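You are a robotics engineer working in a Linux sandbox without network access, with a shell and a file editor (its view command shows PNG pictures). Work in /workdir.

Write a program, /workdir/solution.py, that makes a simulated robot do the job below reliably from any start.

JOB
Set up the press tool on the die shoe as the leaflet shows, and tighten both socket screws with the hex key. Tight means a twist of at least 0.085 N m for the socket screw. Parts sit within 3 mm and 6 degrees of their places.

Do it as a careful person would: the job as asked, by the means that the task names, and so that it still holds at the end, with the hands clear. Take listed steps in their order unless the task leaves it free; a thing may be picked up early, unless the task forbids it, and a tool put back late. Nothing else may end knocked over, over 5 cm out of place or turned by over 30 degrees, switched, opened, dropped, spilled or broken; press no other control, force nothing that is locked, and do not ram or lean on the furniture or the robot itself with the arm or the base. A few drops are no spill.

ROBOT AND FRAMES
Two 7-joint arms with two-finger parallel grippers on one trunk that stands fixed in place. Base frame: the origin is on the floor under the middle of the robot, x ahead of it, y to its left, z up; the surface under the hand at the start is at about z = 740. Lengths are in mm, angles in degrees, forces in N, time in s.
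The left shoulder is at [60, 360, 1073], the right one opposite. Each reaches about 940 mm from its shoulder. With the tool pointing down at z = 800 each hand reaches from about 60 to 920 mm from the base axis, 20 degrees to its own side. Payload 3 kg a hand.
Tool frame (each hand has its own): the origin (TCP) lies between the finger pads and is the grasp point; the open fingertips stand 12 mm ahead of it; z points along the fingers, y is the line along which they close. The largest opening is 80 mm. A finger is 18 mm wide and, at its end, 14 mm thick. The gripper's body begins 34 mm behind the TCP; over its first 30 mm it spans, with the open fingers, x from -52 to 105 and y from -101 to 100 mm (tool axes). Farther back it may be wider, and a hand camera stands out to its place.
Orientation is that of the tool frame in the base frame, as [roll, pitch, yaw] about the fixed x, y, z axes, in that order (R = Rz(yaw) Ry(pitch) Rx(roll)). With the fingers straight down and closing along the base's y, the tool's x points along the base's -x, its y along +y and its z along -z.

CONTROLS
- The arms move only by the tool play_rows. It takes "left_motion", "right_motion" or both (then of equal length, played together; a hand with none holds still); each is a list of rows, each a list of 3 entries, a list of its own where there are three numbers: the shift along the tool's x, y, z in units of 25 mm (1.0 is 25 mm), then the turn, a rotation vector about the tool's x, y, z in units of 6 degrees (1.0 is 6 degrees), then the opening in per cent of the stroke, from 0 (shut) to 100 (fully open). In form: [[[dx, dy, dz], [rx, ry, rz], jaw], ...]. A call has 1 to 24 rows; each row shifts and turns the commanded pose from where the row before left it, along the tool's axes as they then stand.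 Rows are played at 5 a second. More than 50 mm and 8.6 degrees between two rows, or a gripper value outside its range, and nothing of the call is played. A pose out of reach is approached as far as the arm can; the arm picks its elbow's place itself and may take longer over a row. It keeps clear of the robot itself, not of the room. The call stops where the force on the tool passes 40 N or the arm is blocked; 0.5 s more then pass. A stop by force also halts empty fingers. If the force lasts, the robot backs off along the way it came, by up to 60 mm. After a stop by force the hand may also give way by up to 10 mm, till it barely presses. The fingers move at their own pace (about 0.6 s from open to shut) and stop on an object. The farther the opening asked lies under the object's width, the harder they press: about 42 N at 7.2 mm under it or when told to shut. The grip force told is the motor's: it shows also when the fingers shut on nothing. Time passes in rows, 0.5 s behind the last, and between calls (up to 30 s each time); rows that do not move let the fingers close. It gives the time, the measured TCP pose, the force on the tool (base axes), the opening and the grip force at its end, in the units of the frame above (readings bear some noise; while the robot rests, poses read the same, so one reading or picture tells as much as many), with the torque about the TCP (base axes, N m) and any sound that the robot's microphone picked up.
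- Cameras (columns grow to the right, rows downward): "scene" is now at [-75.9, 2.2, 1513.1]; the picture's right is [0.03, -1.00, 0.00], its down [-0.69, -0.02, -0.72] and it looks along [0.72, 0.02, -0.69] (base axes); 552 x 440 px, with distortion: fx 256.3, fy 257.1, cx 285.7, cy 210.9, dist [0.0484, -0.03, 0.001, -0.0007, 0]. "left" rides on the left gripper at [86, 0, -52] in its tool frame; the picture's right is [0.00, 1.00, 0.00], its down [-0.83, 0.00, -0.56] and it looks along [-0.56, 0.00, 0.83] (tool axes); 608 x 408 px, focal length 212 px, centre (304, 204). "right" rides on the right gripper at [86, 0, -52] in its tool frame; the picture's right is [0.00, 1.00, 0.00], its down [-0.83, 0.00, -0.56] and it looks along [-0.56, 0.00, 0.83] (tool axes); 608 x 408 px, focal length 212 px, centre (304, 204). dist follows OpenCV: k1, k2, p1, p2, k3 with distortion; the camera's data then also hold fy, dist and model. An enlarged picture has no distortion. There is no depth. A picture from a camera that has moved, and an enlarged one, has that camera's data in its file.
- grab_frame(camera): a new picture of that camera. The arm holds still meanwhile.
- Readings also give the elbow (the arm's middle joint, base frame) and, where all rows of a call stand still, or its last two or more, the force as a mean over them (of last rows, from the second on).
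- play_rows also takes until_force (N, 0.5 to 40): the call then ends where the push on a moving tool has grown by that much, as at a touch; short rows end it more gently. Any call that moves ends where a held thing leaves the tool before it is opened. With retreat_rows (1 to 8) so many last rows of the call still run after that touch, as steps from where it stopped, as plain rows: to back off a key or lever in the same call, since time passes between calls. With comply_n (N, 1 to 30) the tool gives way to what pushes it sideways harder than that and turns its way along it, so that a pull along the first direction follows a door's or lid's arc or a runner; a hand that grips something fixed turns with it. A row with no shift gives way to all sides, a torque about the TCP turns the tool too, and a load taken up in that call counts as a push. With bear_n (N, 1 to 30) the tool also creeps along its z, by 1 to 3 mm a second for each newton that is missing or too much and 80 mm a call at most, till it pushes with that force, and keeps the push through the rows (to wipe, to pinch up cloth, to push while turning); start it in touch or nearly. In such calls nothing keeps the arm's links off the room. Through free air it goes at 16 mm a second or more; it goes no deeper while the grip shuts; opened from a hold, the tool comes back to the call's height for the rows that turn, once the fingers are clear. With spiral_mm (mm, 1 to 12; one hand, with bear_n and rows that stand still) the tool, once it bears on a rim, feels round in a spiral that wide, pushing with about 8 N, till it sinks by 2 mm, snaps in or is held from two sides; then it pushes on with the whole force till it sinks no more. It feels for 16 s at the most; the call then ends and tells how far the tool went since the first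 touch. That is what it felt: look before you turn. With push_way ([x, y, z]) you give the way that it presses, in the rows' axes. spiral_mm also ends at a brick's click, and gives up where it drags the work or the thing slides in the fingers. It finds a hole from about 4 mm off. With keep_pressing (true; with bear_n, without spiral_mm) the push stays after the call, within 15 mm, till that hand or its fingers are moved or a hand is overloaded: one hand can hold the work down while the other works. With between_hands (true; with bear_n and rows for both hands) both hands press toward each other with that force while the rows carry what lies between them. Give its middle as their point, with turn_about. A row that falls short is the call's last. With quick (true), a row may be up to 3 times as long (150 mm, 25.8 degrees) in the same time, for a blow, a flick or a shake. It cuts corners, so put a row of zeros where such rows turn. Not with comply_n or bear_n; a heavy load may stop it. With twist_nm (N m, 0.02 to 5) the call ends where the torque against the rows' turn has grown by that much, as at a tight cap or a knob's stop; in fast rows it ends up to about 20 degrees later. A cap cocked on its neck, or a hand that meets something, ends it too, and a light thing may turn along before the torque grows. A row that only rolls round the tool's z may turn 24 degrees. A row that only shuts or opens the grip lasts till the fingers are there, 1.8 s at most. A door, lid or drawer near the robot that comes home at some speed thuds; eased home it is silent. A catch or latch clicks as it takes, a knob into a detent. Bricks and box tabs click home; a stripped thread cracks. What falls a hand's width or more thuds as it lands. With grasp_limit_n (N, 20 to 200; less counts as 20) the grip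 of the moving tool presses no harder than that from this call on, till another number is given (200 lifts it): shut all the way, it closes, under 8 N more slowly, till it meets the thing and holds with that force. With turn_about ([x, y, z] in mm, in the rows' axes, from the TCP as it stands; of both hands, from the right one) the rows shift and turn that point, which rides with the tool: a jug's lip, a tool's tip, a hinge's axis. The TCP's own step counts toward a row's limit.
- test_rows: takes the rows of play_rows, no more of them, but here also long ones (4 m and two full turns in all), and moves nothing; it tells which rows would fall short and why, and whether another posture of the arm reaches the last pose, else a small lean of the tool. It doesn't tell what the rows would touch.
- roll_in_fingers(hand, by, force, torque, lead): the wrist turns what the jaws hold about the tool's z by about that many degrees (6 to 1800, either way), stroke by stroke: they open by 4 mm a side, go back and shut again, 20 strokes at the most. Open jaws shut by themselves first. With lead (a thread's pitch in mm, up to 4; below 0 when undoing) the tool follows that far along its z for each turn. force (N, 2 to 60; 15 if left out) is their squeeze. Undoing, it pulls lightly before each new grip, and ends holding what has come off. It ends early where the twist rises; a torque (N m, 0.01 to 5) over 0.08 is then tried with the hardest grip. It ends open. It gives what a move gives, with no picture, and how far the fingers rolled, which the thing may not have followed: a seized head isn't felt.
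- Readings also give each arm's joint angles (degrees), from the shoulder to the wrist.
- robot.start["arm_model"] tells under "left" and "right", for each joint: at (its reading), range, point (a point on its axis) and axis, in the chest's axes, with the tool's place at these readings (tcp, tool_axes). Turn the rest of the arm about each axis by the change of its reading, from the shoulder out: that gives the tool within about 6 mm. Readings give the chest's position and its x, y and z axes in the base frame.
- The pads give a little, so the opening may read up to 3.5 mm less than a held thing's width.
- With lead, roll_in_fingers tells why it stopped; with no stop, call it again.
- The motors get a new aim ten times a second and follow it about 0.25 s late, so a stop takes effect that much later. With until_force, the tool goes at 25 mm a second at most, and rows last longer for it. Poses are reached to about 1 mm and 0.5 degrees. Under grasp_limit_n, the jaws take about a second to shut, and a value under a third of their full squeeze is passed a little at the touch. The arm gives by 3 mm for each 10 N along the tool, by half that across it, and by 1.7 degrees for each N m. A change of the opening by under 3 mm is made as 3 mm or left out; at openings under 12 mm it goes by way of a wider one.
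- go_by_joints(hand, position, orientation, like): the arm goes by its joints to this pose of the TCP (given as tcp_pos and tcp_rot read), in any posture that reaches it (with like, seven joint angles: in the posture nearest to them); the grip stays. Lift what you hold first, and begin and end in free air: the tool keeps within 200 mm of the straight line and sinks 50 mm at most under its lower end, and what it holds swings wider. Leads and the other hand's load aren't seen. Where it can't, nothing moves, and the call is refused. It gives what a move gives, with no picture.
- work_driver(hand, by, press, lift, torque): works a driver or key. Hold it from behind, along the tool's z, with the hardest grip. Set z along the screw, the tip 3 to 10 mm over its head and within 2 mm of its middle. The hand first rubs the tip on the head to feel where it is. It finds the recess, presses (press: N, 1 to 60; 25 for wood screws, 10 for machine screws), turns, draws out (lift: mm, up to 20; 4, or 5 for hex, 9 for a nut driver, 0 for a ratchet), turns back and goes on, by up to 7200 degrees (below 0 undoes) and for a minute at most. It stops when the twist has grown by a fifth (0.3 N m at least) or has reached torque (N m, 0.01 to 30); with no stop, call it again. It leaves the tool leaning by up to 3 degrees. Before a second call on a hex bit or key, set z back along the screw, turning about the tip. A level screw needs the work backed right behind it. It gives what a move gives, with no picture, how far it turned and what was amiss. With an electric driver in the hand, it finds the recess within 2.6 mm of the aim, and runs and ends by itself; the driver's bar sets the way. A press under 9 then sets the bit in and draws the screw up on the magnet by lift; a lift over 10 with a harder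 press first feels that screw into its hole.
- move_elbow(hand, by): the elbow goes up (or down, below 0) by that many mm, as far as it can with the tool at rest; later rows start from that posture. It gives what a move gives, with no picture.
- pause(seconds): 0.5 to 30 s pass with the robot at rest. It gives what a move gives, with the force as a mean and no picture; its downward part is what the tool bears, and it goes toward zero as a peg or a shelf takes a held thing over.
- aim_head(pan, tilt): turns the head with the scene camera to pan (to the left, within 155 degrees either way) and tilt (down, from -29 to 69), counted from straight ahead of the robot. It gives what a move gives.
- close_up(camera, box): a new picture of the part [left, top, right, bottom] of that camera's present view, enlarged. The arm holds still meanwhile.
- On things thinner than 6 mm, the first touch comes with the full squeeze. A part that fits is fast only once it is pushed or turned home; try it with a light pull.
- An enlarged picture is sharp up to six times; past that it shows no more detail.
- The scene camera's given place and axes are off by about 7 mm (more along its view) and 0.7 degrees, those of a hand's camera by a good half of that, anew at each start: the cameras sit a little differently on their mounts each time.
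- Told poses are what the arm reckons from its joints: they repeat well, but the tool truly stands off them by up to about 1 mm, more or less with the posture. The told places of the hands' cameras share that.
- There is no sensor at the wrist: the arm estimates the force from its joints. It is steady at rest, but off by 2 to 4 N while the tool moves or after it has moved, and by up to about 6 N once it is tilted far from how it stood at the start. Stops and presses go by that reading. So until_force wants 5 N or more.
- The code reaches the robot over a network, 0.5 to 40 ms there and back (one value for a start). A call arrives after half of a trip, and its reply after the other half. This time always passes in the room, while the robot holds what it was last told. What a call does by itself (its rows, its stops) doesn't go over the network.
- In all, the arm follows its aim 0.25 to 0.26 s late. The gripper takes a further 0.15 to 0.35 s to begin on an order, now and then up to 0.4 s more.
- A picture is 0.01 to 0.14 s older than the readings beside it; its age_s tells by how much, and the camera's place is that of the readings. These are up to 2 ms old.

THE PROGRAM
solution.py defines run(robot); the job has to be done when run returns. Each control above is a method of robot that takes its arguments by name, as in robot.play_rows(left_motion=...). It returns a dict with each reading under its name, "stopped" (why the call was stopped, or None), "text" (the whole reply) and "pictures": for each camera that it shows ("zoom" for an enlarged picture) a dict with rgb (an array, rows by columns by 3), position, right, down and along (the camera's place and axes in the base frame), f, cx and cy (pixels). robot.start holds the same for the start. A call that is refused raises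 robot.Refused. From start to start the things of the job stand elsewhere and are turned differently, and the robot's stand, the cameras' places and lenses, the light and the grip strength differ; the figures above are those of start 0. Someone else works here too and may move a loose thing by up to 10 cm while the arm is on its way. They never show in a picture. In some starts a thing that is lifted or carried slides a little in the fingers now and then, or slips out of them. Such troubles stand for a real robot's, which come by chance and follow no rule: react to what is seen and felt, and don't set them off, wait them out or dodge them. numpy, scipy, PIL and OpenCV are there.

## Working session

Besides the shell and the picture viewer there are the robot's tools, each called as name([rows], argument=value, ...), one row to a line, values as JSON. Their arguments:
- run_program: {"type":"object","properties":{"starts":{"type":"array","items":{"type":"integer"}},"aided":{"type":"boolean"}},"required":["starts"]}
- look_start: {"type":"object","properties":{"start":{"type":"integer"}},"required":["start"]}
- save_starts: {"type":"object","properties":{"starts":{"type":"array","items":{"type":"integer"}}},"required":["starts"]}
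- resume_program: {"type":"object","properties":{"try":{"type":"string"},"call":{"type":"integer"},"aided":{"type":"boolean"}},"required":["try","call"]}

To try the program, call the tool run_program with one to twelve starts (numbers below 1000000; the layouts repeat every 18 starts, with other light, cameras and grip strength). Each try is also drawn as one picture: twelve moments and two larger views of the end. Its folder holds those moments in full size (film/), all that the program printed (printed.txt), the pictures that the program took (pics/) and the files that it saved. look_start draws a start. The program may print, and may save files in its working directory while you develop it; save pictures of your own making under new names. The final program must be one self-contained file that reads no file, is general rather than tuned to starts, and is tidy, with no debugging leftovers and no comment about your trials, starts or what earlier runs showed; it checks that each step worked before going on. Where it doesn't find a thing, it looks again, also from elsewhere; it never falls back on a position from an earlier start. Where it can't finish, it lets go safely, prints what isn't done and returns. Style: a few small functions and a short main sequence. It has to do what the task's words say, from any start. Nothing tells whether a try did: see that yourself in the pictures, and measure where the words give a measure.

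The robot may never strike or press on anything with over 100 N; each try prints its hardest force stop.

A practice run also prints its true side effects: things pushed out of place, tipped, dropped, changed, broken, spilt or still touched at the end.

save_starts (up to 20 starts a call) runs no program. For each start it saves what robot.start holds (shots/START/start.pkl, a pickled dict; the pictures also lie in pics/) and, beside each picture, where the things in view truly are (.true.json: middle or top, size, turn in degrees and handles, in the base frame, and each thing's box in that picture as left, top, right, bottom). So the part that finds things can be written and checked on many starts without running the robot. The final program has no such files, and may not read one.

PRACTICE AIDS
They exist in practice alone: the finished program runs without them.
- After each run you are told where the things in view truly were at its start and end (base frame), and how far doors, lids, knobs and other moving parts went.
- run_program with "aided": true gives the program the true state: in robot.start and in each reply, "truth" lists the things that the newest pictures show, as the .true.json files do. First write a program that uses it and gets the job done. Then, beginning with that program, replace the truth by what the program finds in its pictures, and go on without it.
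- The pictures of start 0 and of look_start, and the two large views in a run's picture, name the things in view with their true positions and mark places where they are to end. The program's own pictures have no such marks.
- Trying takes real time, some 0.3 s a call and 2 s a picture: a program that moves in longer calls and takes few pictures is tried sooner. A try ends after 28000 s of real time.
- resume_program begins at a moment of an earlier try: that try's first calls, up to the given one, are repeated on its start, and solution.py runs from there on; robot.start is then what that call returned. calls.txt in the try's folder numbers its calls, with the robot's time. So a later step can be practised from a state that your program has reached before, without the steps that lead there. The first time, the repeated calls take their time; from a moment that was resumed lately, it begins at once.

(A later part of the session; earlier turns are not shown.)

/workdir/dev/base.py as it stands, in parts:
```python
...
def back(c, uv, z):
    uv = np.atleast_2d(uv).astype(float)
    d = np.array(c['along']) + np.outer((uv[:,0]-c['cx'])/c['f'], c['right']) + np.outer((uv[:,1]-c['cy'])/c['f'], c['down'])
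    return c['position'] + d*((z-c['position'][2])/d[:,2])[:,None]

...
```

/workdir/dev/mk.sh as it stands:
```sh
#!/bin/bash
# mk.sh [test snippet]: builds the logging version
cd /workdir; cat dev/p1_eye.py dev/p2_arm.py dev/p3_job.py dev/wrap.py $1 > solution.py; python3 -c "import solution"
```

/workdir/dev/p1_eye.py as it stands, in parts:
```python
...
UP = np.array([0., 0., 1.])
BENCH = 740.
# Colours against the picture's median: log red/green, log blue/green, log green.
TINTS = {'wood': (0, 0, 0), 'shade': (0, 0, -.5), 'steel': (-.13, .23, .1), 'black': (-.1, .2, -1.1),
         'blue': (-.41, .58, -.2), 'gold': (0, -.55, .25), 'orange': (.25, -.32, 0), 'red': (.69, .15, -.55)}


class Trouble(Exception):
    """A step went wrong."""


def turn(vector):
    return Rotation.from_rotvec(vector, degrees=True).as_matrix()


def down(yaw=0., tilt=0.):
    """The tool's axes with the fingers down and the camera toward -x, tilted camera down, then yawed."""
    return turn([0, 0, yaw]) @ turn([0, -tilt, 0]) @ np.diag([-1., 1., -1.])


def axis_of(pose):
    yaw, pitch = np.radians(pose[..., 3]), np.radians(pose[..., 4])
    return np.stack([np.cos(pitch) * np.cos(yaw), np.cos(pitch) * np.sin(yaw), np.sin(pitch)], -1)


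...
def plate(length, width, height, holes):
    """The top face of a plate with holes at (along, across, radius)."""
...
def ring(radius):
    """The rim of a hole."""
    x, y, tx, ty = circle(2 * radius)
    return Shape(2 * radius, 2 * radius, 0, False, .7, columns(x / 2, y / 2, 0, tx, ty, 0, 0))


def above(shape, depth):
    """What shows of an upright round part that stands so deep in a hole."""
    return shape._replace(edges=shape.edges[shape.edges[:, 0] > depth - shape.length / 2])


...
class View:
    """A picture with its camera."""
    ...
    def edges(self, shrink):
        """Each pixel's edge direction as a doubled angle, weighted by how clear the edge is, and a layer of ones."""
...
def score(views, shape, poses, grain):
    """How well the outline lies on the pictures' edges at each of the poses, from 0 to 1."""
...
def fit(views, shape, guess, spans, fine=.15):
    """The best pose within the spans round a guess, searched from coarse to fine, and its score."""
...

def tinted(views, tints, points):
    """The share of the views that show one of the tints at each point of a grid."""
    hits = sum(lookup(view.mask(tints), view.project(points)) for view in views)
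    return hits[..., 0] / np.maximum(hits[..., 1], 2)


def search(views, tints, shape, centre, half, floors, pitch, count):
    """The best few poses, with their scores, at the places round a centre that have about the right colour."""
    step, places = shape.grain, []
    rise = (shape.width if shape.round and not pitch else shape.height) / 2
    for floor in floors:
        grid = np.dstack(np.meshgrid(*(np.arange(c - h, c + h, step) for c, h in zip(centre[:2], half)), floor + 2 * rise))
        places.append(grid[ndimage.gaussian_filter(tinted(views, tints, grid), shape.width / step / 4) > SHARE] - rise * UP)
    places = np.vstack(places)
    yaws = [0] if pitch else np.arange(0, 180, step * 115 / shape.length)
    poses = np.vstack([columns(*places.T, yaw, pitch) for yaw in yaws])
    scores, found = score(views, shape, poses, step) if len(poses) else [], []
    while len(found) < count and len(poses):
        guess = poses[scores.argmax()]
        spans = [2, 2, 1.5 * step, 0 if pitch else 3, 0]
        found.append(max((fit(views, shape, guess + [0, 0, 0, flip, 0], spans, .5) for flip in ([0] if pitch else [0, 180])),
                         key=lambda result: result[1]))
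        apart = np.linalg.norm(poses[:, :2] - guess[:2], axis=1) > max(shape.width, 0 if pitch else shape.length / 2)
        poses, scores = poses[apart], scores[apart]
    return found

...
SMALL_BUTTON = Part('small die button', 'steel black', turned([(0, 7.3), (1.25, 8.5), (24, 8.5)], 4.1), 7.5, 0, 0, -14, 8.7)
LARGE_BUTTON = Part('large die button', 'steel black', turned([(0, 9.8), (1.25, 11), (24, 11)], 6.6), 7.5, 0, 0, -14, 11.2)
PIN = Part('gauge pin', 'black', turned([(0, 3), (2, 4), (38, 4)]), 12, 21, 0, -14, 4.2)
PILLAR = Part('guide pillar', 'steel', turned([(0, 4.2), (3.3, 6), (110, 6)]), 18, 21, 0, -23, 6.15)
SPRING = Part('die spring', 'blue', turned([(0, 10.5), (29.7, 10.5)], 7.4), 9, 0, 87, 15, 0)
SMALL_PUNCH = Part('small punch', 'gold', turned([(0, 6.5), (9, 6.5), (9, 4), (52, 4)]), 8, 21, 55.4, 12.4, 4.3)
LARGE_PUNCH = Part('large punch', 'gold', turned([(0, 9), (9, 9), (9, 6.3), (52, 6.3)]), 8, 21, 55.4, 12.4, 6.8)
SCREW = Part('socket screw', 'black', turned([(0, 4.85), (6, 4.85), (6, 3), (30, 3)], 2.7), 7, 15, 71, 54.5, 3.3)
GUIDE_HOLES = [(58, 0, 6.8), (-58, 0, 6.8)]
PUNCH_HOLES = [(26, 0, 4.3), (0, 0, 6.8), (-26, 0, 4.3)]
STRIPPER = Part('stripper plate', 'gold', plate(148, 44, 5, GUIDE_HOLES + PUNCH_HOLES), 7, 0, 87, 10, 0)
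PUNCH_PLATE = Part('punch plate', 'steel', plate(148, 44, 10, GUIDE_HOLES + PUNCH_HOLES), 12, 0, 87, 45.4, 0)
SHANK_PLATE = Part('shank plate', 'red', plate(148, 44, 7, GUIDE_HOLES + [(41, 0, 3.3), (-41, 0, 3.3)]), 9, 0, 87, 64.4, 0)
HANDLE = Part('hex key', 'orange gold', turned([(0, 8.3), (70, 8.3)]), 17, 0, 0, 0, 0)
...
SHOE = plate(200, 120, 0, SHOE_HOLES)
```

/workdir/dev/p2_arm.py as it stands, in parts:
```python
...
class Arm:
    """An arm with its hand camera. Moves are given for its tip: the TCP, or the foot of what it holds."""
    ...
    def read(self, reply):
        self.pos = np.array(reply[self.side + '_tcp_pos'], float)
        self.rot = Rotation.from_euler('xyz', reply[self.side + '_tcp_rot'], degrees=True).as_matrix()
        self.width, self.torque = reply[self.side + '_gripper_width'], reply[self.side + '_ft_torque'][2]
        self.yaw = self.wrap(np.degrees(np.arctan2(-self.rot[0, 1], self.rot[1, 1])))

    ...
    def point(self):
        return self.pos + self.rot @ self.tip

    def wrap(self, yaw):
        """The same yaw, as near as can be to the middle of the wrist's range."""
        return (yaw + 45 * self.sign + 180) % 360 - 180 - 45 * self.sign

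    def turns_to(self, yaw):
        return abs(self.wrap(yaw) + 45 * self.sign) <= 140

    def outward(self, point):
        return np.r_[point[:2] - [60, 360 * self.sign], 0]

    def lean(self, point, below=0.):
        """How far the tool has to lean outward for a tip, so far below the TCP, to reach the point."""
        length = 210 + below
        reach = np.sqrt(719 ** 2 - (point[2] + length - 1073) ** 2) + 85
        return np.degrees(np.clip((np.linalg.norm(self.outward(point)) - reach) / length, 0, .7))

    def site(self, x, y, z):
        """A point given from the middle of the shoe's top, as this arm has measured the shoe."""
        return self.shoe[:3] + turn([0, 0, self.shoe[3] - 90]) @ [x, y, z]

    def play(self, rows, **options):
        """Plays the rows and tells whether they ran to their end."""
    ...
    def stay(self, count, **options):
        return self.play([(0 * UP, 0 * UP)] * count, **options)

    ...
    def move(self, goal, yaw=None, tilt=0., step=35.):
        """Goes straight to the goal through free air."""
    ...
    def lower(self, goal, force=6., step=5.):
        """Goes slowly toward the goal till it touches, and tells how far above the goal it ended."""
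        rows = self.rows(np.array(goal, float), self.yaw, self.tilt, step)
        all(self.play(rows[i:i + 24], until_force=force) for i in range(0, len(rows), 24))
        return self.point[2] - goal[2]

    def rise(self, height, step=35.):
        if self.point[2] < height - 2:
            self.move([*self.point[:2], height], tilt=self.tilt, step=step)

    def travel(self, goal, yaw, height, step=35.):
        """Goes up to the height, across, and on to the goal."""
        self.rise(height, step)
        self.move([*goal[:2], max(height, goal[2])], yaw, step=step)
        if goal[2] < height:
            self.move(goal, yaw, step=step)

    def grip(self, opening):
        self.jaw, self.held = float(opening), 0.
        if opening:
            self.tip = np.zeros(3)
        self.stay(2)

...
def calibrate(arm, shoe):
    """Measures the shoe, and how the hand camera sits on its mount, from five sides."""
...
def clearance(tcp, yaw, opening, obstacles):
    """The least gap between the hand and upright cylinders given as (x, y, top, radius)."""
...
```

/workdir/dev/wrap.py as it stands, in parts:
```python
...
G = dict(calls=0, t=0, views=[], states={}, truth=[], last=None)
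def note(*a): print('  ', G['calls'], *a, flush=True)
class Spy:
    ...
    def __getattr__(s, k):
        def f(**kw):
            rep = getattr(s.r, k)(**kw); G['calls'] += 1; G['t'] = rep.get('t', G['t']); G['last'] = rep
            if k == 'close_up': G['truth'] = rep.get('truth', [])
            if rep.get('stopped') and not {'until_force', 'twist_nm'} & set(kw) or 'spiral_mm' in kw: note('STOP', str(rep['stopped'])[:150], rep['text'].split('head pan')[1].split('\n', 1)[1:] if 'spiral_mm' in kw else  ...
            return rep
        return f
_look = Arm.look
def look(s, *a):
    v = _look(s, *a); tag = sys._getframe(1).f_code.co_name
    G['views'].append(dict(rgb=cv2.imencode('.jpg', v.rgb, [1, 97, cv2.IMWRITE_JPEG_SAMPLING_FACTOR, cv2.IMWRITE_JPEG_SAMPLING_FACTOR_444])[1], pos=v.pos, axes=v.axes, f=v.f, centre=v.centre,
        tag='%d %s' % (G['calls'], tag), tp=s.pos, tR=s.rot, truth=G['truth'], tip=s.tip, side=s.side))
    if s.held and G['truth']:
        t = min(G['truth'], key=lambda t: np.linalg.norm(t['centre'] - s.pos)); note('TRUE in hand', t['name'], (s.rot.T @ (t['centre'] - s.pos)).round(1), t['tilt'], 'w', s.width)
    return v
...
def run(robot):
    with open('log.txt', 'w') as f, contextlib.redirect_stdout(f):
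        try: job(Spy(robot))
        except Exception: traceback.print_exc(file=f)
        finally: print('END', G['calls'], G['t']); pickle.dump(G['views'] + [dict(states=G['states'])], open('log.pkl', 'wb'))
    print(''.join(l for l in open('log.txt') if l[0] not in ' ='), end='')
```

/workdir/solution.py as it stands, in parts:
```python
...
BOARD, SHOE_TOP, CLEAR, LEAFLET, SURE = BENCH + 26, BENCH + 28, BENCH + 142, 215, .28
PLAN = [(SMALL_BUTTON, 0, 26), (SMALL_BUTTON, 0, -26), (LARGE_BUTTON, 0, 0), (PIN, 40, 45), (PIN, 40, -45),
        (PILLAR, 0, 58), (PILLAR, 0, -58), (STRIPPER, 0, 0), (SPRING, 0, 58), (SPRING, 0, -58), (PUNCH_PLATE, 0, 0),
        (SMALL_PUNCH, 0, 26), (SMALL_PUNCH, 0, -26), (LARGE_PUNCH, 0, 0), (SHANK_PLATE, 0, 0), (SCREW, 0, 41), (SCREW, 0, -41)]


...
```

```bash
cd /workdir; python3 - <<'E'
s=open('dev/p1_eye.py').read()
s=s.replace('''def tinted(''','''def fit_lying(views, shape, guess, spans, fine=.15):
    """As fit, either end up. The score also asks for both sides and the ends, which a mere straight edge lacks."""
    pose, match = max((fit(views, shape, guess + [0, 0, 0, flip, 0], spans, fine) for flip in (0, 180)), key=lambda r: r[1])
    if not shape.round:
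        return pose, match
    side = np.sign(shape.edges[:, 1]) * shape.edges[:, 3]
    return pose, .6 * (match + min(score(views, shape._replace(edges=shape.edges[side == s]), pose[None], 2 * fine)[0] for s in (-1, 0, 1)))


def tinted(''')
s=s.replace('''        spans = [2, 2, 1.5 * step, 0 if pitch else 3, 0]
        found.append(max((fit(views, shape, guess + [0, 0, 0, flip, 0], spans, .5) for flip in ([0] if pitch else [0, 180])),
                         key=lambda result: result[1]))
''','''        found.append((fit if pitch else fit_lying)(views, shape, guess, [2, 2, 1.5 * step, 0 if pitch else 3, 0], .4))
''')
s=s.replace("plate(148, 44, 10, GUIDE_HOLES + PUNCH_HOLES)","plate(148, 44, 10, GUIDE_HOLES + PUNCH_HOLES + [(41, 0, 2.7), (-41, 0, 2.7)])")
s=s.replace('''class Trouble(Exception):
    """A step went wrong."""
''','''class Trouble(Exception):
    """A step went wrong and can be tried again."""


class Failure(Exception):
    """The job can't be finished."""
''')
s=s.replace("BENCH = 740.\n","""BENCH = 740.
BOARD, SHOE_TOP = BENCH + 26, BENCH + 28    # the tops of the parts board and of the die shoe
CLEAR = BENCH + 142                         # with the TCP this high, the hand passes over everything
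SURE = .28                                  # the least score of a thing that is really there
""")
s+='''PLAN = [(SMALL_BUTTON, 0, 26), (SMALL_BUTTON, 0, -26), (LARGE_BUTTON, 0, 0), (PIN, 40, 45), (PIN, 40, -45),
        (PILLAR, 0, 58), (PILLAR, 0, -58), (STRIPPER, 0, 0), (SPRING, 0, 58), (SPRING, 0, -58), (PUNCH_PLATE, 0, 0),
        (SMALL_PUNCH, 0, 26), (SMALL_PUNCH, 0, -26), (LARGE_PUNCH, 0, 0), (SHANK_PLATE, 0, 0), (SCREW, 0, 41), (SCREW, 0, -41)]
'''
open('dev/p1_eye.py','w').write(s)
s=open('dev/p2_arm.py').read()
s=s.replace('''        self.yaw = self.wrap(''','''        self.joints = np.array(reply[self.side + '_joint angles'])
        self.yaw = self.wrap(''')
s=s.replace('''    def rise(self''','''    def unwind(self):
        """Brings the joints back to an easy posture at the same pose if the shoulder has wound up."""
        out = self.outward(self.pos)
        bearing = -self.sign * np.degrees(np.arctan2(out[1], out[0]))
        if abs(self.joints[0] - bearing) > 75 and not self.held:
            note('unwind', self.joints)
            self.rise(CLEAR + 170)
            orientation = Rotation.from_matrix(self.rot).as_euler('xyz', degrees=True)
            like = [bearing, 20, 0, 110, 0, 60, bearing + self.sign * self.yaw]
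            self.read(self.robot.go_by_joints(hand=self.side, position=list(self.pos), orientation=list(orientation), like=like))
            note('unwound', self.joints)

    def rise(self''')
open('dev/p2_arm.py','w').write(s)
E
cat > dev/p3_job.py <<'E'


# ---- The job

class Thing(namedtuple('Thing', 'part pose score')):
    """A part as it was last seen."""

    @property
    def upright(self):
        return self.pose[4] > 45

    @property
    def lying(self):
        return self.part.shape.round and not self.upright

    @property
    def top(self):
        return self.pose[:3] + UP * (self.part.shape.width if self.lying else self.part.shape.height) / 2

    def cylinders(self):
        length, width = self.part.shape[:2]
        along = np.linspace(-1, 1, int(2 * length / width)) * max(0, length - width) / 2
        return [[*(self.top + s * axis_of(self.pose) * [1, 1, 0]), width / 2] for s in along]


class Cell:
    """The two arms, the loose things that they know of, and what is built so far."""

    def __init__(self, robot):
        self.left, self.right = self.arms = Arm(robot, 'left'), Arm(robot, 'right')
        self.busy, self.things, self.built, self.lost = self.right, [], [], None

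    def other(self, arm):
        return self.left if arm is self.right else self.right

    def park(self, arm):
        home = np.array([560., 480. * arm.sign, 1030.])
        if np.linalg.norm(arm.pos - home) > 20:
            arm.travel(home, -45 * arm.sign, CLEAR + 60)

    def use(self, arm):
        """Makes room for this arm."""
        self.busy = arm
        self.park(self.other(arm))
        arm.unwind()
        return arm

    def obstacles(self, without=None):
        """The things on the bench, the shoe and the leaflet behind it, as upright cylinders."""
        fixed = [[*self.busy.site(215, y, 200), 15] for y in range(-150, 151, 20)]
        fixed += [[*self.busy.site(x, y, 0), 10] for x in range(-50, 51, 10) for y in range(-90, 91, 10)]
        things = [thing for thing in self.things + self.built if thing is not without and thing.score > SURE]
        return np.array(fixed + [cylinder for thing in things for cylinder in thing.cylinders()])

    def find_shoe(self):
        for x, y in (540, 0), (560, -200), (560, 180), (400, 0):
            self.use(self.right).travel(np.array([x, y, 1050.]), 0, CLEAR)
            shoe, match = fit([self.right.look()], SHOE, [x + 100, y, SHOE_TOP, 90, 0], [200, 220, 0, 10, 0], .8)
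            note('shoe', shoe, match)
            if match > SURE:
                break
        else:
            raise Failure('the die shoe is not in sight')
        for arm in self.arms:
            self.use(arm).travel(shoe[:3] + [-20, 0, 200], 0, CLEAR)
            calibrate(arm, shoe)

    def survey(self, centre, wanted, closely):
        """Looks at the place from four sides and notes what stands there; closely, also where the wanted part lies."""
        arm = self.use(self.left if centre[1] > self.right.shoe[1] + 80 else self.right)
        centre, half, views = np.r_[min(centre[0], arm.shoe[0]), centre[1], BOARD + 25], np.array([180, 140, 10]), []
        arm.jaw = 80.
        for yaw in np.array([90, 0, -90, -180]) * arm.sign:
            arm.travel(centre + turn([0, 0, yaw]) @ [-25, 0, 200], yaw, CLEAR)
            views.append(arm.look(centre, half))
        parts = {part: None for part, _, _ in PLAN[len(self.built):] if part.shape.round == wanted.shape.round}
        if wanted.shape.round:
            sought = [(part, 90, {BENCH, BOARD, BOARD - part.sunk}) for part in parts] + [(HANDLE, 0, [BOARD + 65])]
            decks = [thing.top[2] for thing in self.built if not thing.part.shape.round]
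            sought += closely * [(wanted, 0, [BENCH, BOARD + 1] + decks[-1:]), (wanted, 90, [SHOE_TOP - 14])]
        else:
            sought = [(part, 0, [BENCH + 2, BENCH + 13, BOARD - 2]) for part in parts]
        found = [Thing(part, *result) for part, pitch, floors in sought for result in
                 search(views, part.tints, above(part.shape, part.sunk * bool(pitch)), centre, half[:2], floors, pitch, 4)]
        self.things = [thing for thing in self.things if thing.part.shape.round != wanted.shape.round
                       or (abs(thing.pose[:2] - centre[:2]) > half[:2] - 5).any()]
        for thing in sorted(found, key=lambda thing: -thing.score):
            rivals = [t for t in self.things + self.built if np.linalg.norm(t.top - thing.top) < 10]
            if thing.score > (.2 if thing.part is wanted and closely else SURE) and not rivals:
                self.things.append(thing)
        note('survey', centre, [(t.pose.round().tolist(), round(float(t.score), 2)) for t in self.things if t.part is wanted], len(self.things))

    def candidates(self, part):
        """The things that may be such a part: first where one was lost, then the known ones, then everywhere."""
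        racks = [self.right.site(-38, y, 0) for y in ((-235, 0, 240) if part.shape.round else (240, 0, -235))]
        farther = [self.right.site(-180, y, 0) for y in (-130, 130, -390)]
        places = [(None, False), (racks[0], False)] + [(place, True) for place in racks + farther]
        if self.lost is not None:
            places, self.lost = [(self.lost, True)] + places, None
        for centre, closely in places:
            if centre is not None:
                self.survey(centre, part, closely)
            things = [thing for thing in self.things if thing.part is part]
            yield from sorted(things, key=lambda thing: -thing.score - (thing.lying and thing.score > SURE))

    def grasps(self, arm, thing):
        """The ways (TCP, yaw, opening) to take the thing from above, the one with the most room first."""
        part, shape, axis = thing.part, thing.part.shape, axis_of(thing.pose * [1, 1, 1, 1, 0])
        tcp, ways = thing.top + UP * (12 - part.hold), []
        if thing.upright:
            ways = [(tcp, yaw, shape.width, -abs(arm.wrap(yaw) + 90 * arm.sign) / 100) for yaw in range(0, 360, 5)]
        elif not thing.lying or part is HANDLE:
            ways = [(tcp + (5 * down(yaw)[:, 0] if part is not HANDLE else 0), yaw, shape.width, -abs(arm.wrap(yaw) + 45 * arm.sign) / 100)
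                    for yaw in thing.pose[3] + np.array([0, 180])]
        else:
            tcp = thing.pose[:3] + UP * max(3, 12.7 - shape.width / 2)
            ways = [(tcp - axis * max(0, part.hold + 11 - shape.length / 2), thing.pose[3] + flip, shape.width, -flip / 60) for flip in (0, 180)]
            ways += [(tcp + np.cross(UP, axis) * side * max(2, 12.5 - shape.width / 2), thing.pose[3] + flip, shape.length, -10)
                     for side in (-1, 1) for flip in (90, -90) if shape.length < 70]
        obstacles, rated = self.obstacles(thing), []
        for tcp, yaw, width, liking in ways:
            for spare in 14, 8, 4:
                gap = clearance(tcp, yaw, width + spare, obstacles[obstacles[:, 2] > tcp[2] - 9])
                if arm.turns_to(yaw):
                    rated.append((min(gap, 2) * 8 + min(gap, 8) + spare / 3 + liking, tcp, yaw, width + spare))
        return [grasp[1:] for grasp in sorted(rated, key=lambda grasp: -grasp[0])]

    def inspect(self, arm, thing, yaw, height):
        """Looks at the thing from beside and from over it, and returns it as it is seen now."""
        shape, over = thing.part.shape, np.r_[thing.pose[:2], height]
        half = abs(axis_of(thing.pose)) * shape.length / 2 + shape.width / 2 + 6
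        arm.travel(np.r_[over[:2] + 55 * down(yaw)[:2, 1], max(CLEAR, height)], yaw, CLEAR)
        views = [arm.look(thing.pose[:3], half)]
        arm.move([*over[:2], arm.point[2]])
        if height < CLEAR:
            arm.lower(over, 8)
        views.append(arm.look(thing.pose[:3], half))
        if not thing.upright:
            seen = [Thing(thing.part, *fit_lying(views, shape, thing.pose, [3, 3, 3, 4, 3]))]
        else:
            seen = [Thing(part, *fit(views, above(part.shape, part.sunk), np.r_[thing.top - UP * part.shape.height / 2, 0, 90], [5, 5, 4, 0, 0]))
                    for part in ([PIN, SCREW] if thing.part in (PIN, SCREW) else [thing.part])]
            if min(score([view], above(shape, thing.part.sunk), seen[0].pose[None], .3)[0] for view in views) < .1:
                seen = [t._replace(score=0.) for t in seen if t.part is thing.part] + [t for t in seen if t.part is not thing.part]
        note('inspect', thing.pose, [(t.part.name, t.pose.round(1).tolist(), round(float(t.score), 2)) for t in seen])
        return max(seen, key=lambda thing: thing.score)

    def take(self, arm, thing, grasps):
        """Lowers the open hand round the thing, in another way if it meets something, and grips."""
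        height, tried = arm.pos[2], []
        for tcp, yaw, opening in grasps:
            if len(tried) > 3 or any(np.linalg.norm(tcp - t) < 1 and opening > o - 8 for t, o in tried):
                continue
            note('grasp', arm.side, tcp, yaw, opening)
            tried.append((tcp, opening))
            arm.jaw = opening
            if abs(arm.wrap(yaw) - arm.yaw) > 12:
                arm.rise(CLEAR)
            arm.move([*tcp[:2], arm.pos[2]], yaw)
            if arm.lower(tcp, 8) < 2.5:
                break
            arm.rise(height)
        else:
            raise Trouble(f'the fingers meet something beside the {thing.part.name}')
        arm.grip(0)
        if arm.width < max(4, opening - 22):
            raise Trouble(f'the fingers did not get the {thing.part.name}')
        arm.held = arm.width
        arm.tip = arm.rot.T @ (2 * thing.pose[:3] - thing.top - arm.pos) * [not thing.upright, 0, 1]

    def pick(self, part, takers):
        """Finds a loose part of the kind and lifts it. Returns the arm and the thing as it lay."""
        for thing in self.candidates(part):
            able = [arm for arm in self.arms if arm.lean(thing.top) < 6] or [min(self.arms, key=lambda arm: arm.lean(thing.top))]
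            arm = self.use(min(able, key=lambda arm: np.linalg.norm(arm.outward(thing.top))
                               - 1000 * ((self.other(arm) if thing.lying and part is not HANDLE else arm) in takers)))
            _, yaw, arm.jaw = self.grasps(arm, thing)[0]
            self.things = [t for t in self.things if t is not thing]
            thing = self.inspect(arm, thing, yaw, thing.top[2] + 50)
            if thing.part is part and thing.score > SURE:
                self.take(arm, thing, self.grasps(arm, thing))
                arm.rise(arm.point[2] + part.sunk + 8, 7)
                return arm, thing
            self.things += [thing] * int(thing.score > SURE)
        raise Failure(f'the {part.name} is not in sight')

    def carry(self, arm, goal, yaw, radius):
        """Takes what the hand holds to over the goal, no higher than the things on the way ask."""
        obstacles = self.obstacles()
        way = np.linspace(arm.point, goal, 30)[:, None, :2]
        near = (np.linalg.norm(way - obstacles[:, :2], axis=2).min(0) < obstacles[:, 3] + radius + 30) & (obstacles[:, 2] < CLEAR)
        height = max(CLEAR - 40 - arm.tip[2], BOARD + 42, goal[2], *(obstacles[near, 2] + 9))
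        arm.travel(np.r_[goal[:2], height], yaw, height, 25)

    def set_down(self, arm, thing):
        """Puts what the hand holds on the free bench in front of the shoe, where both arms reach it."""
        shape, spot = thing.part.shape, arm.site(-135, 0, BENCH - SHOE_TOP)
        yaw = arm.yaw - thing.pose[3] if thing.lying else -90 * arm.sign
        self.carry(arm, spot, yaw, 0 if thing.upright else shape.length / 2)
        arm.lower(spot + 8 * UP)
        arm.lower(spot - 3 * UP, 5, 2)
        pose = np.r_[arm.point + thing.top - thing.pose[:3], 0 if thing.lying else 90, 90 * thing.upright]
        note('set down', pose)
        arm.grip(min(80, arm.width + 14))
        arm.rise(CLEAR + 20)
        self.things.append(Thing(thing.part, pose, 1.))

    def hand_over(self, giver, thing):
        """Turns a part that was lying upright and lets the other hand take it by its top."""
        taker, part, yaw = self.other(giver), thing.part, -90 * giver.sign
        giver.tip = giver.tip - [0, 0, part.shape.width / 2]
        spot = giver.site(-150, 0, 130)
        giver.travel(spot, yaw, spot[2], 25)
        giver.move(spot, yaw, 90)
        taker.unwind()
        taker.jaw = part.shape.width + 12
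        thing = Thing(part, np.r_[spot, 0, 90], 1.)
        taker.travel(thing.top + [0, -80 * giver.sign, 90], -yaw, CLEAR + 150)
        thing = self.inspect(taker, thing, -yaw, thing.top[2] + 65)
        if thing.score < .2:
            raise Trouble(f'the {part.name} does not show in the {giver.side} hand')
        self.take(taker, thing._replace(part=part), [(thing.top + UP * (12 - part.hold), -yaw, taker.jaw)])
        giver.grip(part.shape.width + 14)
        giver.move(giver.point - 90 * giver.rot[:, 2], yaw, 90)
        giver.move(giver.point - 130 * giver.rot[:, 2] + 60 * UP, yaw)
        return self.use(taker)

    def fetch(self, part, x, y):
        """Returns an arm that reaches the place and holds the part the right way up."""
        leans = [arm.lean(arm.site(x, y, part.mouth), part.shape.height) for arm in self.arms]
        takers = [arm for arm, lean in zip(self.arms, leans) if lean <= max(min(leans), 8 if part is SCREW else 2.5)]
        for _ in range(4):
            arm, thing = self.pick(part, takers)
            if not thing.lying and arm in takers:
                return arm
            if thing.lying and axis_of(thing.pose) @ arm.rot[:, 0] < -.9 and self.other(arm) in takers:
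                return self.hand_over(arm, thing)
            self.set_down(arm, thing)
        raise Trouble(f'no arm got hold of the {part.name}')

    def sight(self, arm, part, mouth, yaw):
        """Looks at the held part and its hole from two sides. Corrects the tip for sliding; returns where the hole is."""
        shape, shots = part.shape, []
        for heading in (0, yaw) if part.hole else (yaw,):
            arm.move(mouth + 16 * UP, heading)
            shots.append((arm.look(arm.point + UP * (shape.length / 2 - 10), np.array([12, 12, shape.length / 2 + 18])), arm.rot))
        view, level = shots[-1][0], down() @ arm.rot.T
        in_hand = [View(view.rgb, level @ (view.pos - arm.pos), level @ view.axes, view.f, view.centre)]
        pose = fit(in_hand, shape, [0, 0, shape.length / 2 - arm.tip[2], 0, 90], [0, 1, 0, 0, 0])[0]
        drops = np.arange(-1.5, part.hold, .25)
        matches = score(in_hand, shape._replace(edges=shape.edges[shape.edges[:, 3] == 0]), pose - np.outer(drops, [0, 0, 1, 0, 0]), .3)
        note('slide', '%.2f' % pose[1], drops[matches.argmax()], '%.2f %.2f' % (matches.max(), matches[drops < 1.5].max()))
        if matches.max() > matches[drops < 1.5].max() + .1:
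            arm.tip = arm.tip + drops[matches.argmax()] * UP
        if not part.hole:
            return mouth
        views = [View(v.rgb, v.pos - np.clip(pose[1], -.6, .6) * rot[:, 1], v.axes, v.f, v.centre) for v, rot in shots]
        hole, match = fit(views, ring(part.hole), np.r_[mouth, 0, 0], [1.5, 1.5, 1.5, 0, 0])
        note('hole', hole[:3] - mouth, '%.2f' % match)
        return hole[:3] if match > .4 and np.linalg.norm(hole[:3] - mouth) < 3.5 else mouth

    def insert(self, arm, part, x, y):
        """Puts the held part into its hole or over the pillars, and lets go."""
        mouth, yaw = arm.site(x, y, part.mouth), arm.shoe[3] - 90 - 90 * arm.sign
        end = arm.site(x, y, part.foot + (8 if part is SPRING else -1))[2]
        inside = mouth[2] - (part.mouth - part.foot) / 4
        self.carry(arm, mouth + 16 * UP, 0 if part.hole else yaw, 0 if part.shape.round else 75)
        for attempt in range(4):
            aim = self.sight(arm, part, mouth, yaw) if part.shape.round else mouth
            for height in 9, 3:
                arm.lower(aim + height * UP, 8, 3)
            note('aim', arm.point - aim)
            arm.lower([*aim[:2], end], step=4)
            note('in', arm.point - aim, '%.1f' % (arm.point[2] - end))
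            if arm.point[2] > inside and part.foot < 0:
                arm.stay(6, bear_n=12, comply_n=2)
            if arm.point[2] > inside and attempt:
                arm.stay(4, bear_n=8, spiral_mm=attempt + 1)
                note('spiral', arm.point - aim)
                arm.lower([*arm.point[:2], end], step=4)
            if arm.point[2] < inside:
                break
            arm.move([*arm.point[:2], mouth[2] + 16], yaw, step=8)
        else:
            raise Trouble(f'the {part.name} does not go in')
        if part is not SPRING and arm.point[2] > end + 1.5:
            arm.stay(8, bear_n=12 if part.foot < 0 else 6, comply_n=2)
            note('bear', arm.point - aim, '%.1f' % (arm.point[2] - end))
        arm.grip(part.shape.width + 11)
        arm.rise(CLEAR + 20)

    def placed(self, arm, part, x, y):
        """The part as it is seen at its place, or None."""
        shape, views = part.shape, []
        guess = np.r_[arm.site(x, y, part.foot + shape.height / 2), arm.shoe[3], 90 * shape.round]
        top, hidden = Thing(part, guess, 0).top, part.mouth - part.foot if part.hole else 0
        shown = shape.height - hidden
        arm.jaw = 60.
        for aside in -35, 35:
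            arm.travel(np.r_[top[:2] + [-50, aside], max(CLEAR, top[2] + 70)], 0, CLEAR)
            views.append(arm.look(top - UP * (shown / 2 - 4), np.array([16, 16, shown / 2 + 12] if shape.round else [30, 78, 8])))
        spans = [1.5, 1.5, 9, 0, 0] if shape.round else [1.5, 1.5, 9, 1, 2]
        thing = Thing(part, *fit(views, above(shape, hidden) if shape.round else shape, guess + [0, 0, 6, 0, 0], spans))
        note('placed', thing.pose - guess, '%.2f' % thing.score)
        return thing._replace(score=1.) if thing.score > .23 and np.linalg.norm(thing.pose[:2] - guess[:2]) < 3 else None

    def press(self, arm, thing):
        """Pushes the part home with the shut fingertips."""
        arm.jaw = 0.
        arm.travel(np.r_[thing.top[:2], max(CLEAR, thing.top[2] + 45)], -90 * arm.sign, CLEAR)
        arm.lower(thing.top + 6 * UP, step=4)
        arm.stay(12, bear_n=30 if thing.part.foot < 0 else 10)
        note('press', arm.pos - thing.top - 12.3 * UP)
        arm.stay(3, bear_n=1)
        arm.rise(CLEAR + 20)

    def seated(self, arm, part, x, y):
        """Whether the part sits at its place. One that stands proud is pushed home."""
        for _ in range(3):
            thing = self.placed(self.use(arm), part, x, y)
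            if thing is None:
                return False
            if thing.top[2] < arm.site(x, y, part.foot + part.shape.height + 1.5)[2]:
                self.built.append(thing)
                self.things = [t for t in self.things if np.linalg.norm(t.top - thing.top) > 10]
                return True
            self.press(arm, thing)
        raise Failure(f'the {part.name} does not go home')

    def let_go(self):
        """Puts down whatever the hands hold and lifts them clear. Notes where to look for it."""
        self.lost = self.busy.pos
        for arm in self.other(self.busy), self.busy:
            if arm.held:
                arm.travel(arm.site(-135, 40 * arm.sign, CLEAR - SHOE_TOP), arm.yaw, CLEAR)
                arm.lower(np.r_[arm.point[:2], BENCH - 3], 5)
                self.lost = arm.point
            if arm.jaw == 0:
                arm.grip(min(80, arm.width + 12))
            arm.rise(CLEAR + 20)

    def install(self, part, x, y):
        for _ in range(6):
            arm = min(self.arms, key=lambda arm: arm.lean(arm.site(x, y, 0)) + .01 * (arm is not self.busy))
            try:
                arm = self.fetch(part, x, y)
                self.insert(arm, part, x, y)
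                self.lost = arm.pos
            except Trouble as trouble:
                print(f'{part.name}: {trouble}; looking again')
                self.let_go()
            if self.seated(arm, part, x, y):
                self.lost = None
                return
        raise Failure(f'the {part.name} could not be fitted')

    def stroke(self, arm, screw, height):
        """Sets the key into the screw and turns it by up to 240 degrees. Returns whether the screw is tight."""
        out = arm.outward(screw)
        start = np.degrees(np.arctan2(out[1], out[0])) + 168
        arm.rise(SHOE_TOP + 105)
        arm.move([*screw[:2], SHOE_TOP + 105], start)
        arm.move([*screw[:2], height + 9])
        arm.lower([*screw[:2], height - 12], 5, 3)
        z0 = arm.point[2]
        turned_fully = arm.play([(0 * UP, 12 * UP)] * 20, bear_n=5, twist_nm=.3)
        note('stroke', '%.1f>%.1f' % (z0 - SHOE_TOP, arm.point[2] - SHOE_TOP), arm.point[:2] - screw[:2], turned_fully, '%.0f' % (start - arm.yaw), arm.torque)
        if turned_fully:
            return False
        arm.play([(0 * UP, 2 * UP)] + [(0 * UP, 0 * UP)] * 4, bear_n=5)
        loaded = arm.torque
        arm.play([(0 * UP, -4 * UP)] + [(0 * UP, 0 * UP)] * 3)
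        note('tight?', loaded, arm.torque)
        return loaded - arm.torque > .15

    def tighten(self):
        """Runs both screws down by turns, so that the shank plate stays level, and puts the key back."""
        arm, thing = self.pick(HANDLE, [self.right])
        home, yaw = thing.pose[:3] - 94 * UP, arm.yaw
        arm.tip = np.array([0, 0, arm.pos[2] - 8 - home[2]])
        screws = [thing.top for thing in self.built if thing.part is SCREW]
        screws = [arm.site(x, y, 0) for part, x, y in PLAN if part is SCREW]
        heights, tight = [SHOE_TOP + 84.] * 2, [0, 0]
        for _ in range(50):
            i = int(np.argmin(tight) if tight[0] != tight[1] else np.argmax(heights))
            tight[i] = tight[i] + 1 if self.stroke(arm, screws[i], heights[i]) else 0
            heights[i] = arm.point[2]
            if min(tight) >= 2:
                break
        arm.travel(home + 35 * UP, yaw, SHOE_TOP + 105)
        note('key back', arm.lower(home, step=4))
        arm.grip(34)
        arm.rise(CLEAR + 60)
        if min(tight) < 2:
            raise Failure('the screws did not get tight')


def run(robot):
    cell = Cell(robot)
    try:
        cell.find_shoe()
        for step in PLAN:
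            cell.install(*step)
        cell.tighten()
        print('The press tool is set up and both screws are tight.')
    except (Failure, Trouble, robot.Refused) as trouble:
        print(f'Not finished, {trouble}. Not fitted: {[part.name for part, _, _ in PLAN[len(cell.built):]]}; screws not tight.')
        cell.let_go()
    for arm in cell.arms:
        cell.park(arm)
E
python3 - <<'E'
s=open('/workdir/dev/wrap.py').read()
s=s.replace("            return rep\n","""            for side in 'left', 'right':
                q = rep.get(side + '_joint angles')
                if q and int(q[0] / 45) != G.get(side, 0): G[side] = int(q[0] / 45); note('q', side, q, rep[side + '_tcp_pos'])
            if 'out of reach' in rep.get('text', ''): note('SHORT', rep['text'].split('out of reach')[1][:150].split('\\n')[0])
            return rep
""")
s=s.replace("print(''.join(l for l in open('log.txt') if l[0] not in ' ='), end='')","print(''.join(l for l in open('log.txt') if l[0] not in ' =')[:1500], end='')")
open('/workdir/dev/wrap.py','w').write(s)
E
dev/mk.sh
```

```text
(no output)
```

run_program(starts=[1,17], aided=true)

```text
start 1: the program ran to its end; ended at 1342 s after 767 calls; force stops 0; side effects: die key on the floor; picture: runs/026_start1/film.png
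truly, at the start (base frame, mm): large die button middle [703.0, -201.0, 778.0], turned -107.0 degrees; large punch middle [611.0, -258.0, 771.0], turned -90.0 degrees; small die button middle [659.0, -207.0, 778.0], turned 1.0 degrees; small punch middle [611.0, -148.0, 771.0], turned -90.0 degrees; small die button middle [520.0, -241.0, 778.0], turned -94.0 degrees; small punch middle [611.0, -203.0, 771.0], turned -90.0 degrees; guide pillar middle [767.0, -203.0, 800.0], turned -90.0 degrees; gauge pin middle [533.0, -313.0, 764.0], turned -90.0 degrees; die spring middle [543.0, -190.0, 781.0], turned -88.0 degrees; guide pillar middle [767.0, -258.0, 800.0], turned -90.0 degrees; gauge pin middle [611.0, -313.0, 764.0], turned -90.0 degrees; die spring middle [651.0, -282.0, 781.0], turned 3.0 degrees; stripper plate middle [653.0, 260.0, 764.0], turned -90.0 degrees; punch plate middle [568.0, 260.0, 767.0], turned -90.0 degrees; shank plate middle [738.0, 260.0, 778.0], turned -90.0 degrees; socket screw middle [689.0, -258.0, 766.0], turned -90.0 degrees
truly, at the end (base frame, mm): large die button middle [688.0, 20.0, 766.0], turned 18.0 degrees; large punch middle [685.0, 19.0, 806.0], turned -92.0 degrees; small die button middle [688.0, 46.0, 766.0], turned 46.0 degrees; small punch middle [684.0, -7.0, 806.0], turned -92.0 degrees; small punch middle [686.0, 45.0, 806.0], turned -92.0 degrees; guide pillar middle [683.0, -39.0, 823.0], turned -104.0 degrees; die spring middle [683.0, -39.0, 798.0], turned -91.0 degrees; guide pillar middle [688.0, 78.0, 800.0], turned -101.0 degrees; die spring middle [688.0, 77.0, 798.0], turned -12.0 degrees; stripper plate middle [686.0, 20.0, 781.0], turned -93.0 degrees; punch plate middle [685.0, 19.0, 818.0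], turned -93.0 degrees; shank plate middle [686.0, 19.0, 848.0], turned -93.0 degrees; socket screw middle [683.0, -22.0, 830.0], turned -177.0 degrees; socket screw middle [687.0, 60.0, 830.0], turned 155.0 degrees; spindle washer middle [538.0, 460.0, 763.0], turned -90.0 degrees; wing nut middle [593.0, 495.0, 762.0], turned -90.0 degrees
Not finished, the right arm did not get to [687. -20. 873.]. Not fitted: []; screws not tight.
END 767 1341.7

start 17: the program ran to its end; ended at 1640 s after 917 calls; force stops 1, the hardest at 40 N; side effects: none; picture: runs/026_start17/film.png
truly, at the start (base frame, mm): large die button middle [605.0, -158.0, 778.0], turned -90.0 degrees; large punch middle [661.0, -208.0, 771.0], turned -90.0 degrees; small die button middle [699.0, -193.0, 778.0], turned 134.0 degrees; small punch middle [661.0, -98.0, 771.0], turned -90.0 degrees; small die button middle [763.0, -179.0, 778.0], turned -3.0 degrees; small punch middle [661.0, -153.0, 771.0], turned -90.0 degrees; guide pillar middle [817.0, -153.0, 800.0], turned -90.0 degrees; gauge pin middle [583.0, -263.0, 764.0], turned -90.0 degrees; die spring middle [792.0, -93.0, 781.0], turned 9.0 degrees; guide pillar middle [817.0, -208.0, 800.0], turned -90.0 degrees; die spring middle [616.0, -111.0, 781.0], turned -175.0 degrees; stripper plate middle [703.0, 310.0, 764.0], turned -90.0 degrees; punch plate middle [618.0, 310.0, 767.0], turned -90.0 degrees; shank plate middle [788.0, 310.0, 778.0], turned -90.0 degrees; socket screw middle [739.0, -208.0, 766.0], turned -90.0 degrees; socket screw middle [739.0, -263.0, 766.0], turned -90.0 degrees
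truly, at the end (base frame, mm): large die button middle [738.0, 70.0, 766.0], turned -87.0 degrees; large punch middle [738.0, 71.0, 806.0], turned -90.0 degrees; small die button middle [738.0, 44.0, 766.0], turned -166.0 degrees; small punch middle [738.0, 45.0, 806.0], turned 98.0 degrees; small die button middle [738.0, 96.0, 766.0], turned -81.0 degrees; small punch middle [738.0, 97.0, 806.0], turned -90.0 degrees; guide pillar middle [738.0, 13.0, 800.0], turned -97.0 degrees; die spring middle [737.0, 129.0, 798.0], turned 13.0 degrees; guide pillar middle [738.0, 128.0, 800.0], turned -79.0 degrees; die spring middle [737.0, 13.0, 798.0], turned -155.0 degrees; stripper plate middle [738.0, 70.0, 781.0], turned -90.0 degrees; punch plate middle [738.0, 71.0, 818.0], turned -90.0 degrees; shank plate middle [737.0, 70.0, 848.0], turned -90.0 degrees; socket screw middle [738.0, 30.0, 830.0], turned -139.0 degrees; socket screw middle [738.0, 112.0, 830.0], turned 135.0 degrees; spindle washer middle [588.0, 510.0, 763.0], turned -90.0 degrees
Not finished, it slipped out of the fingers. Not fitted: []; screws not tight.
END 917 1640.4
```

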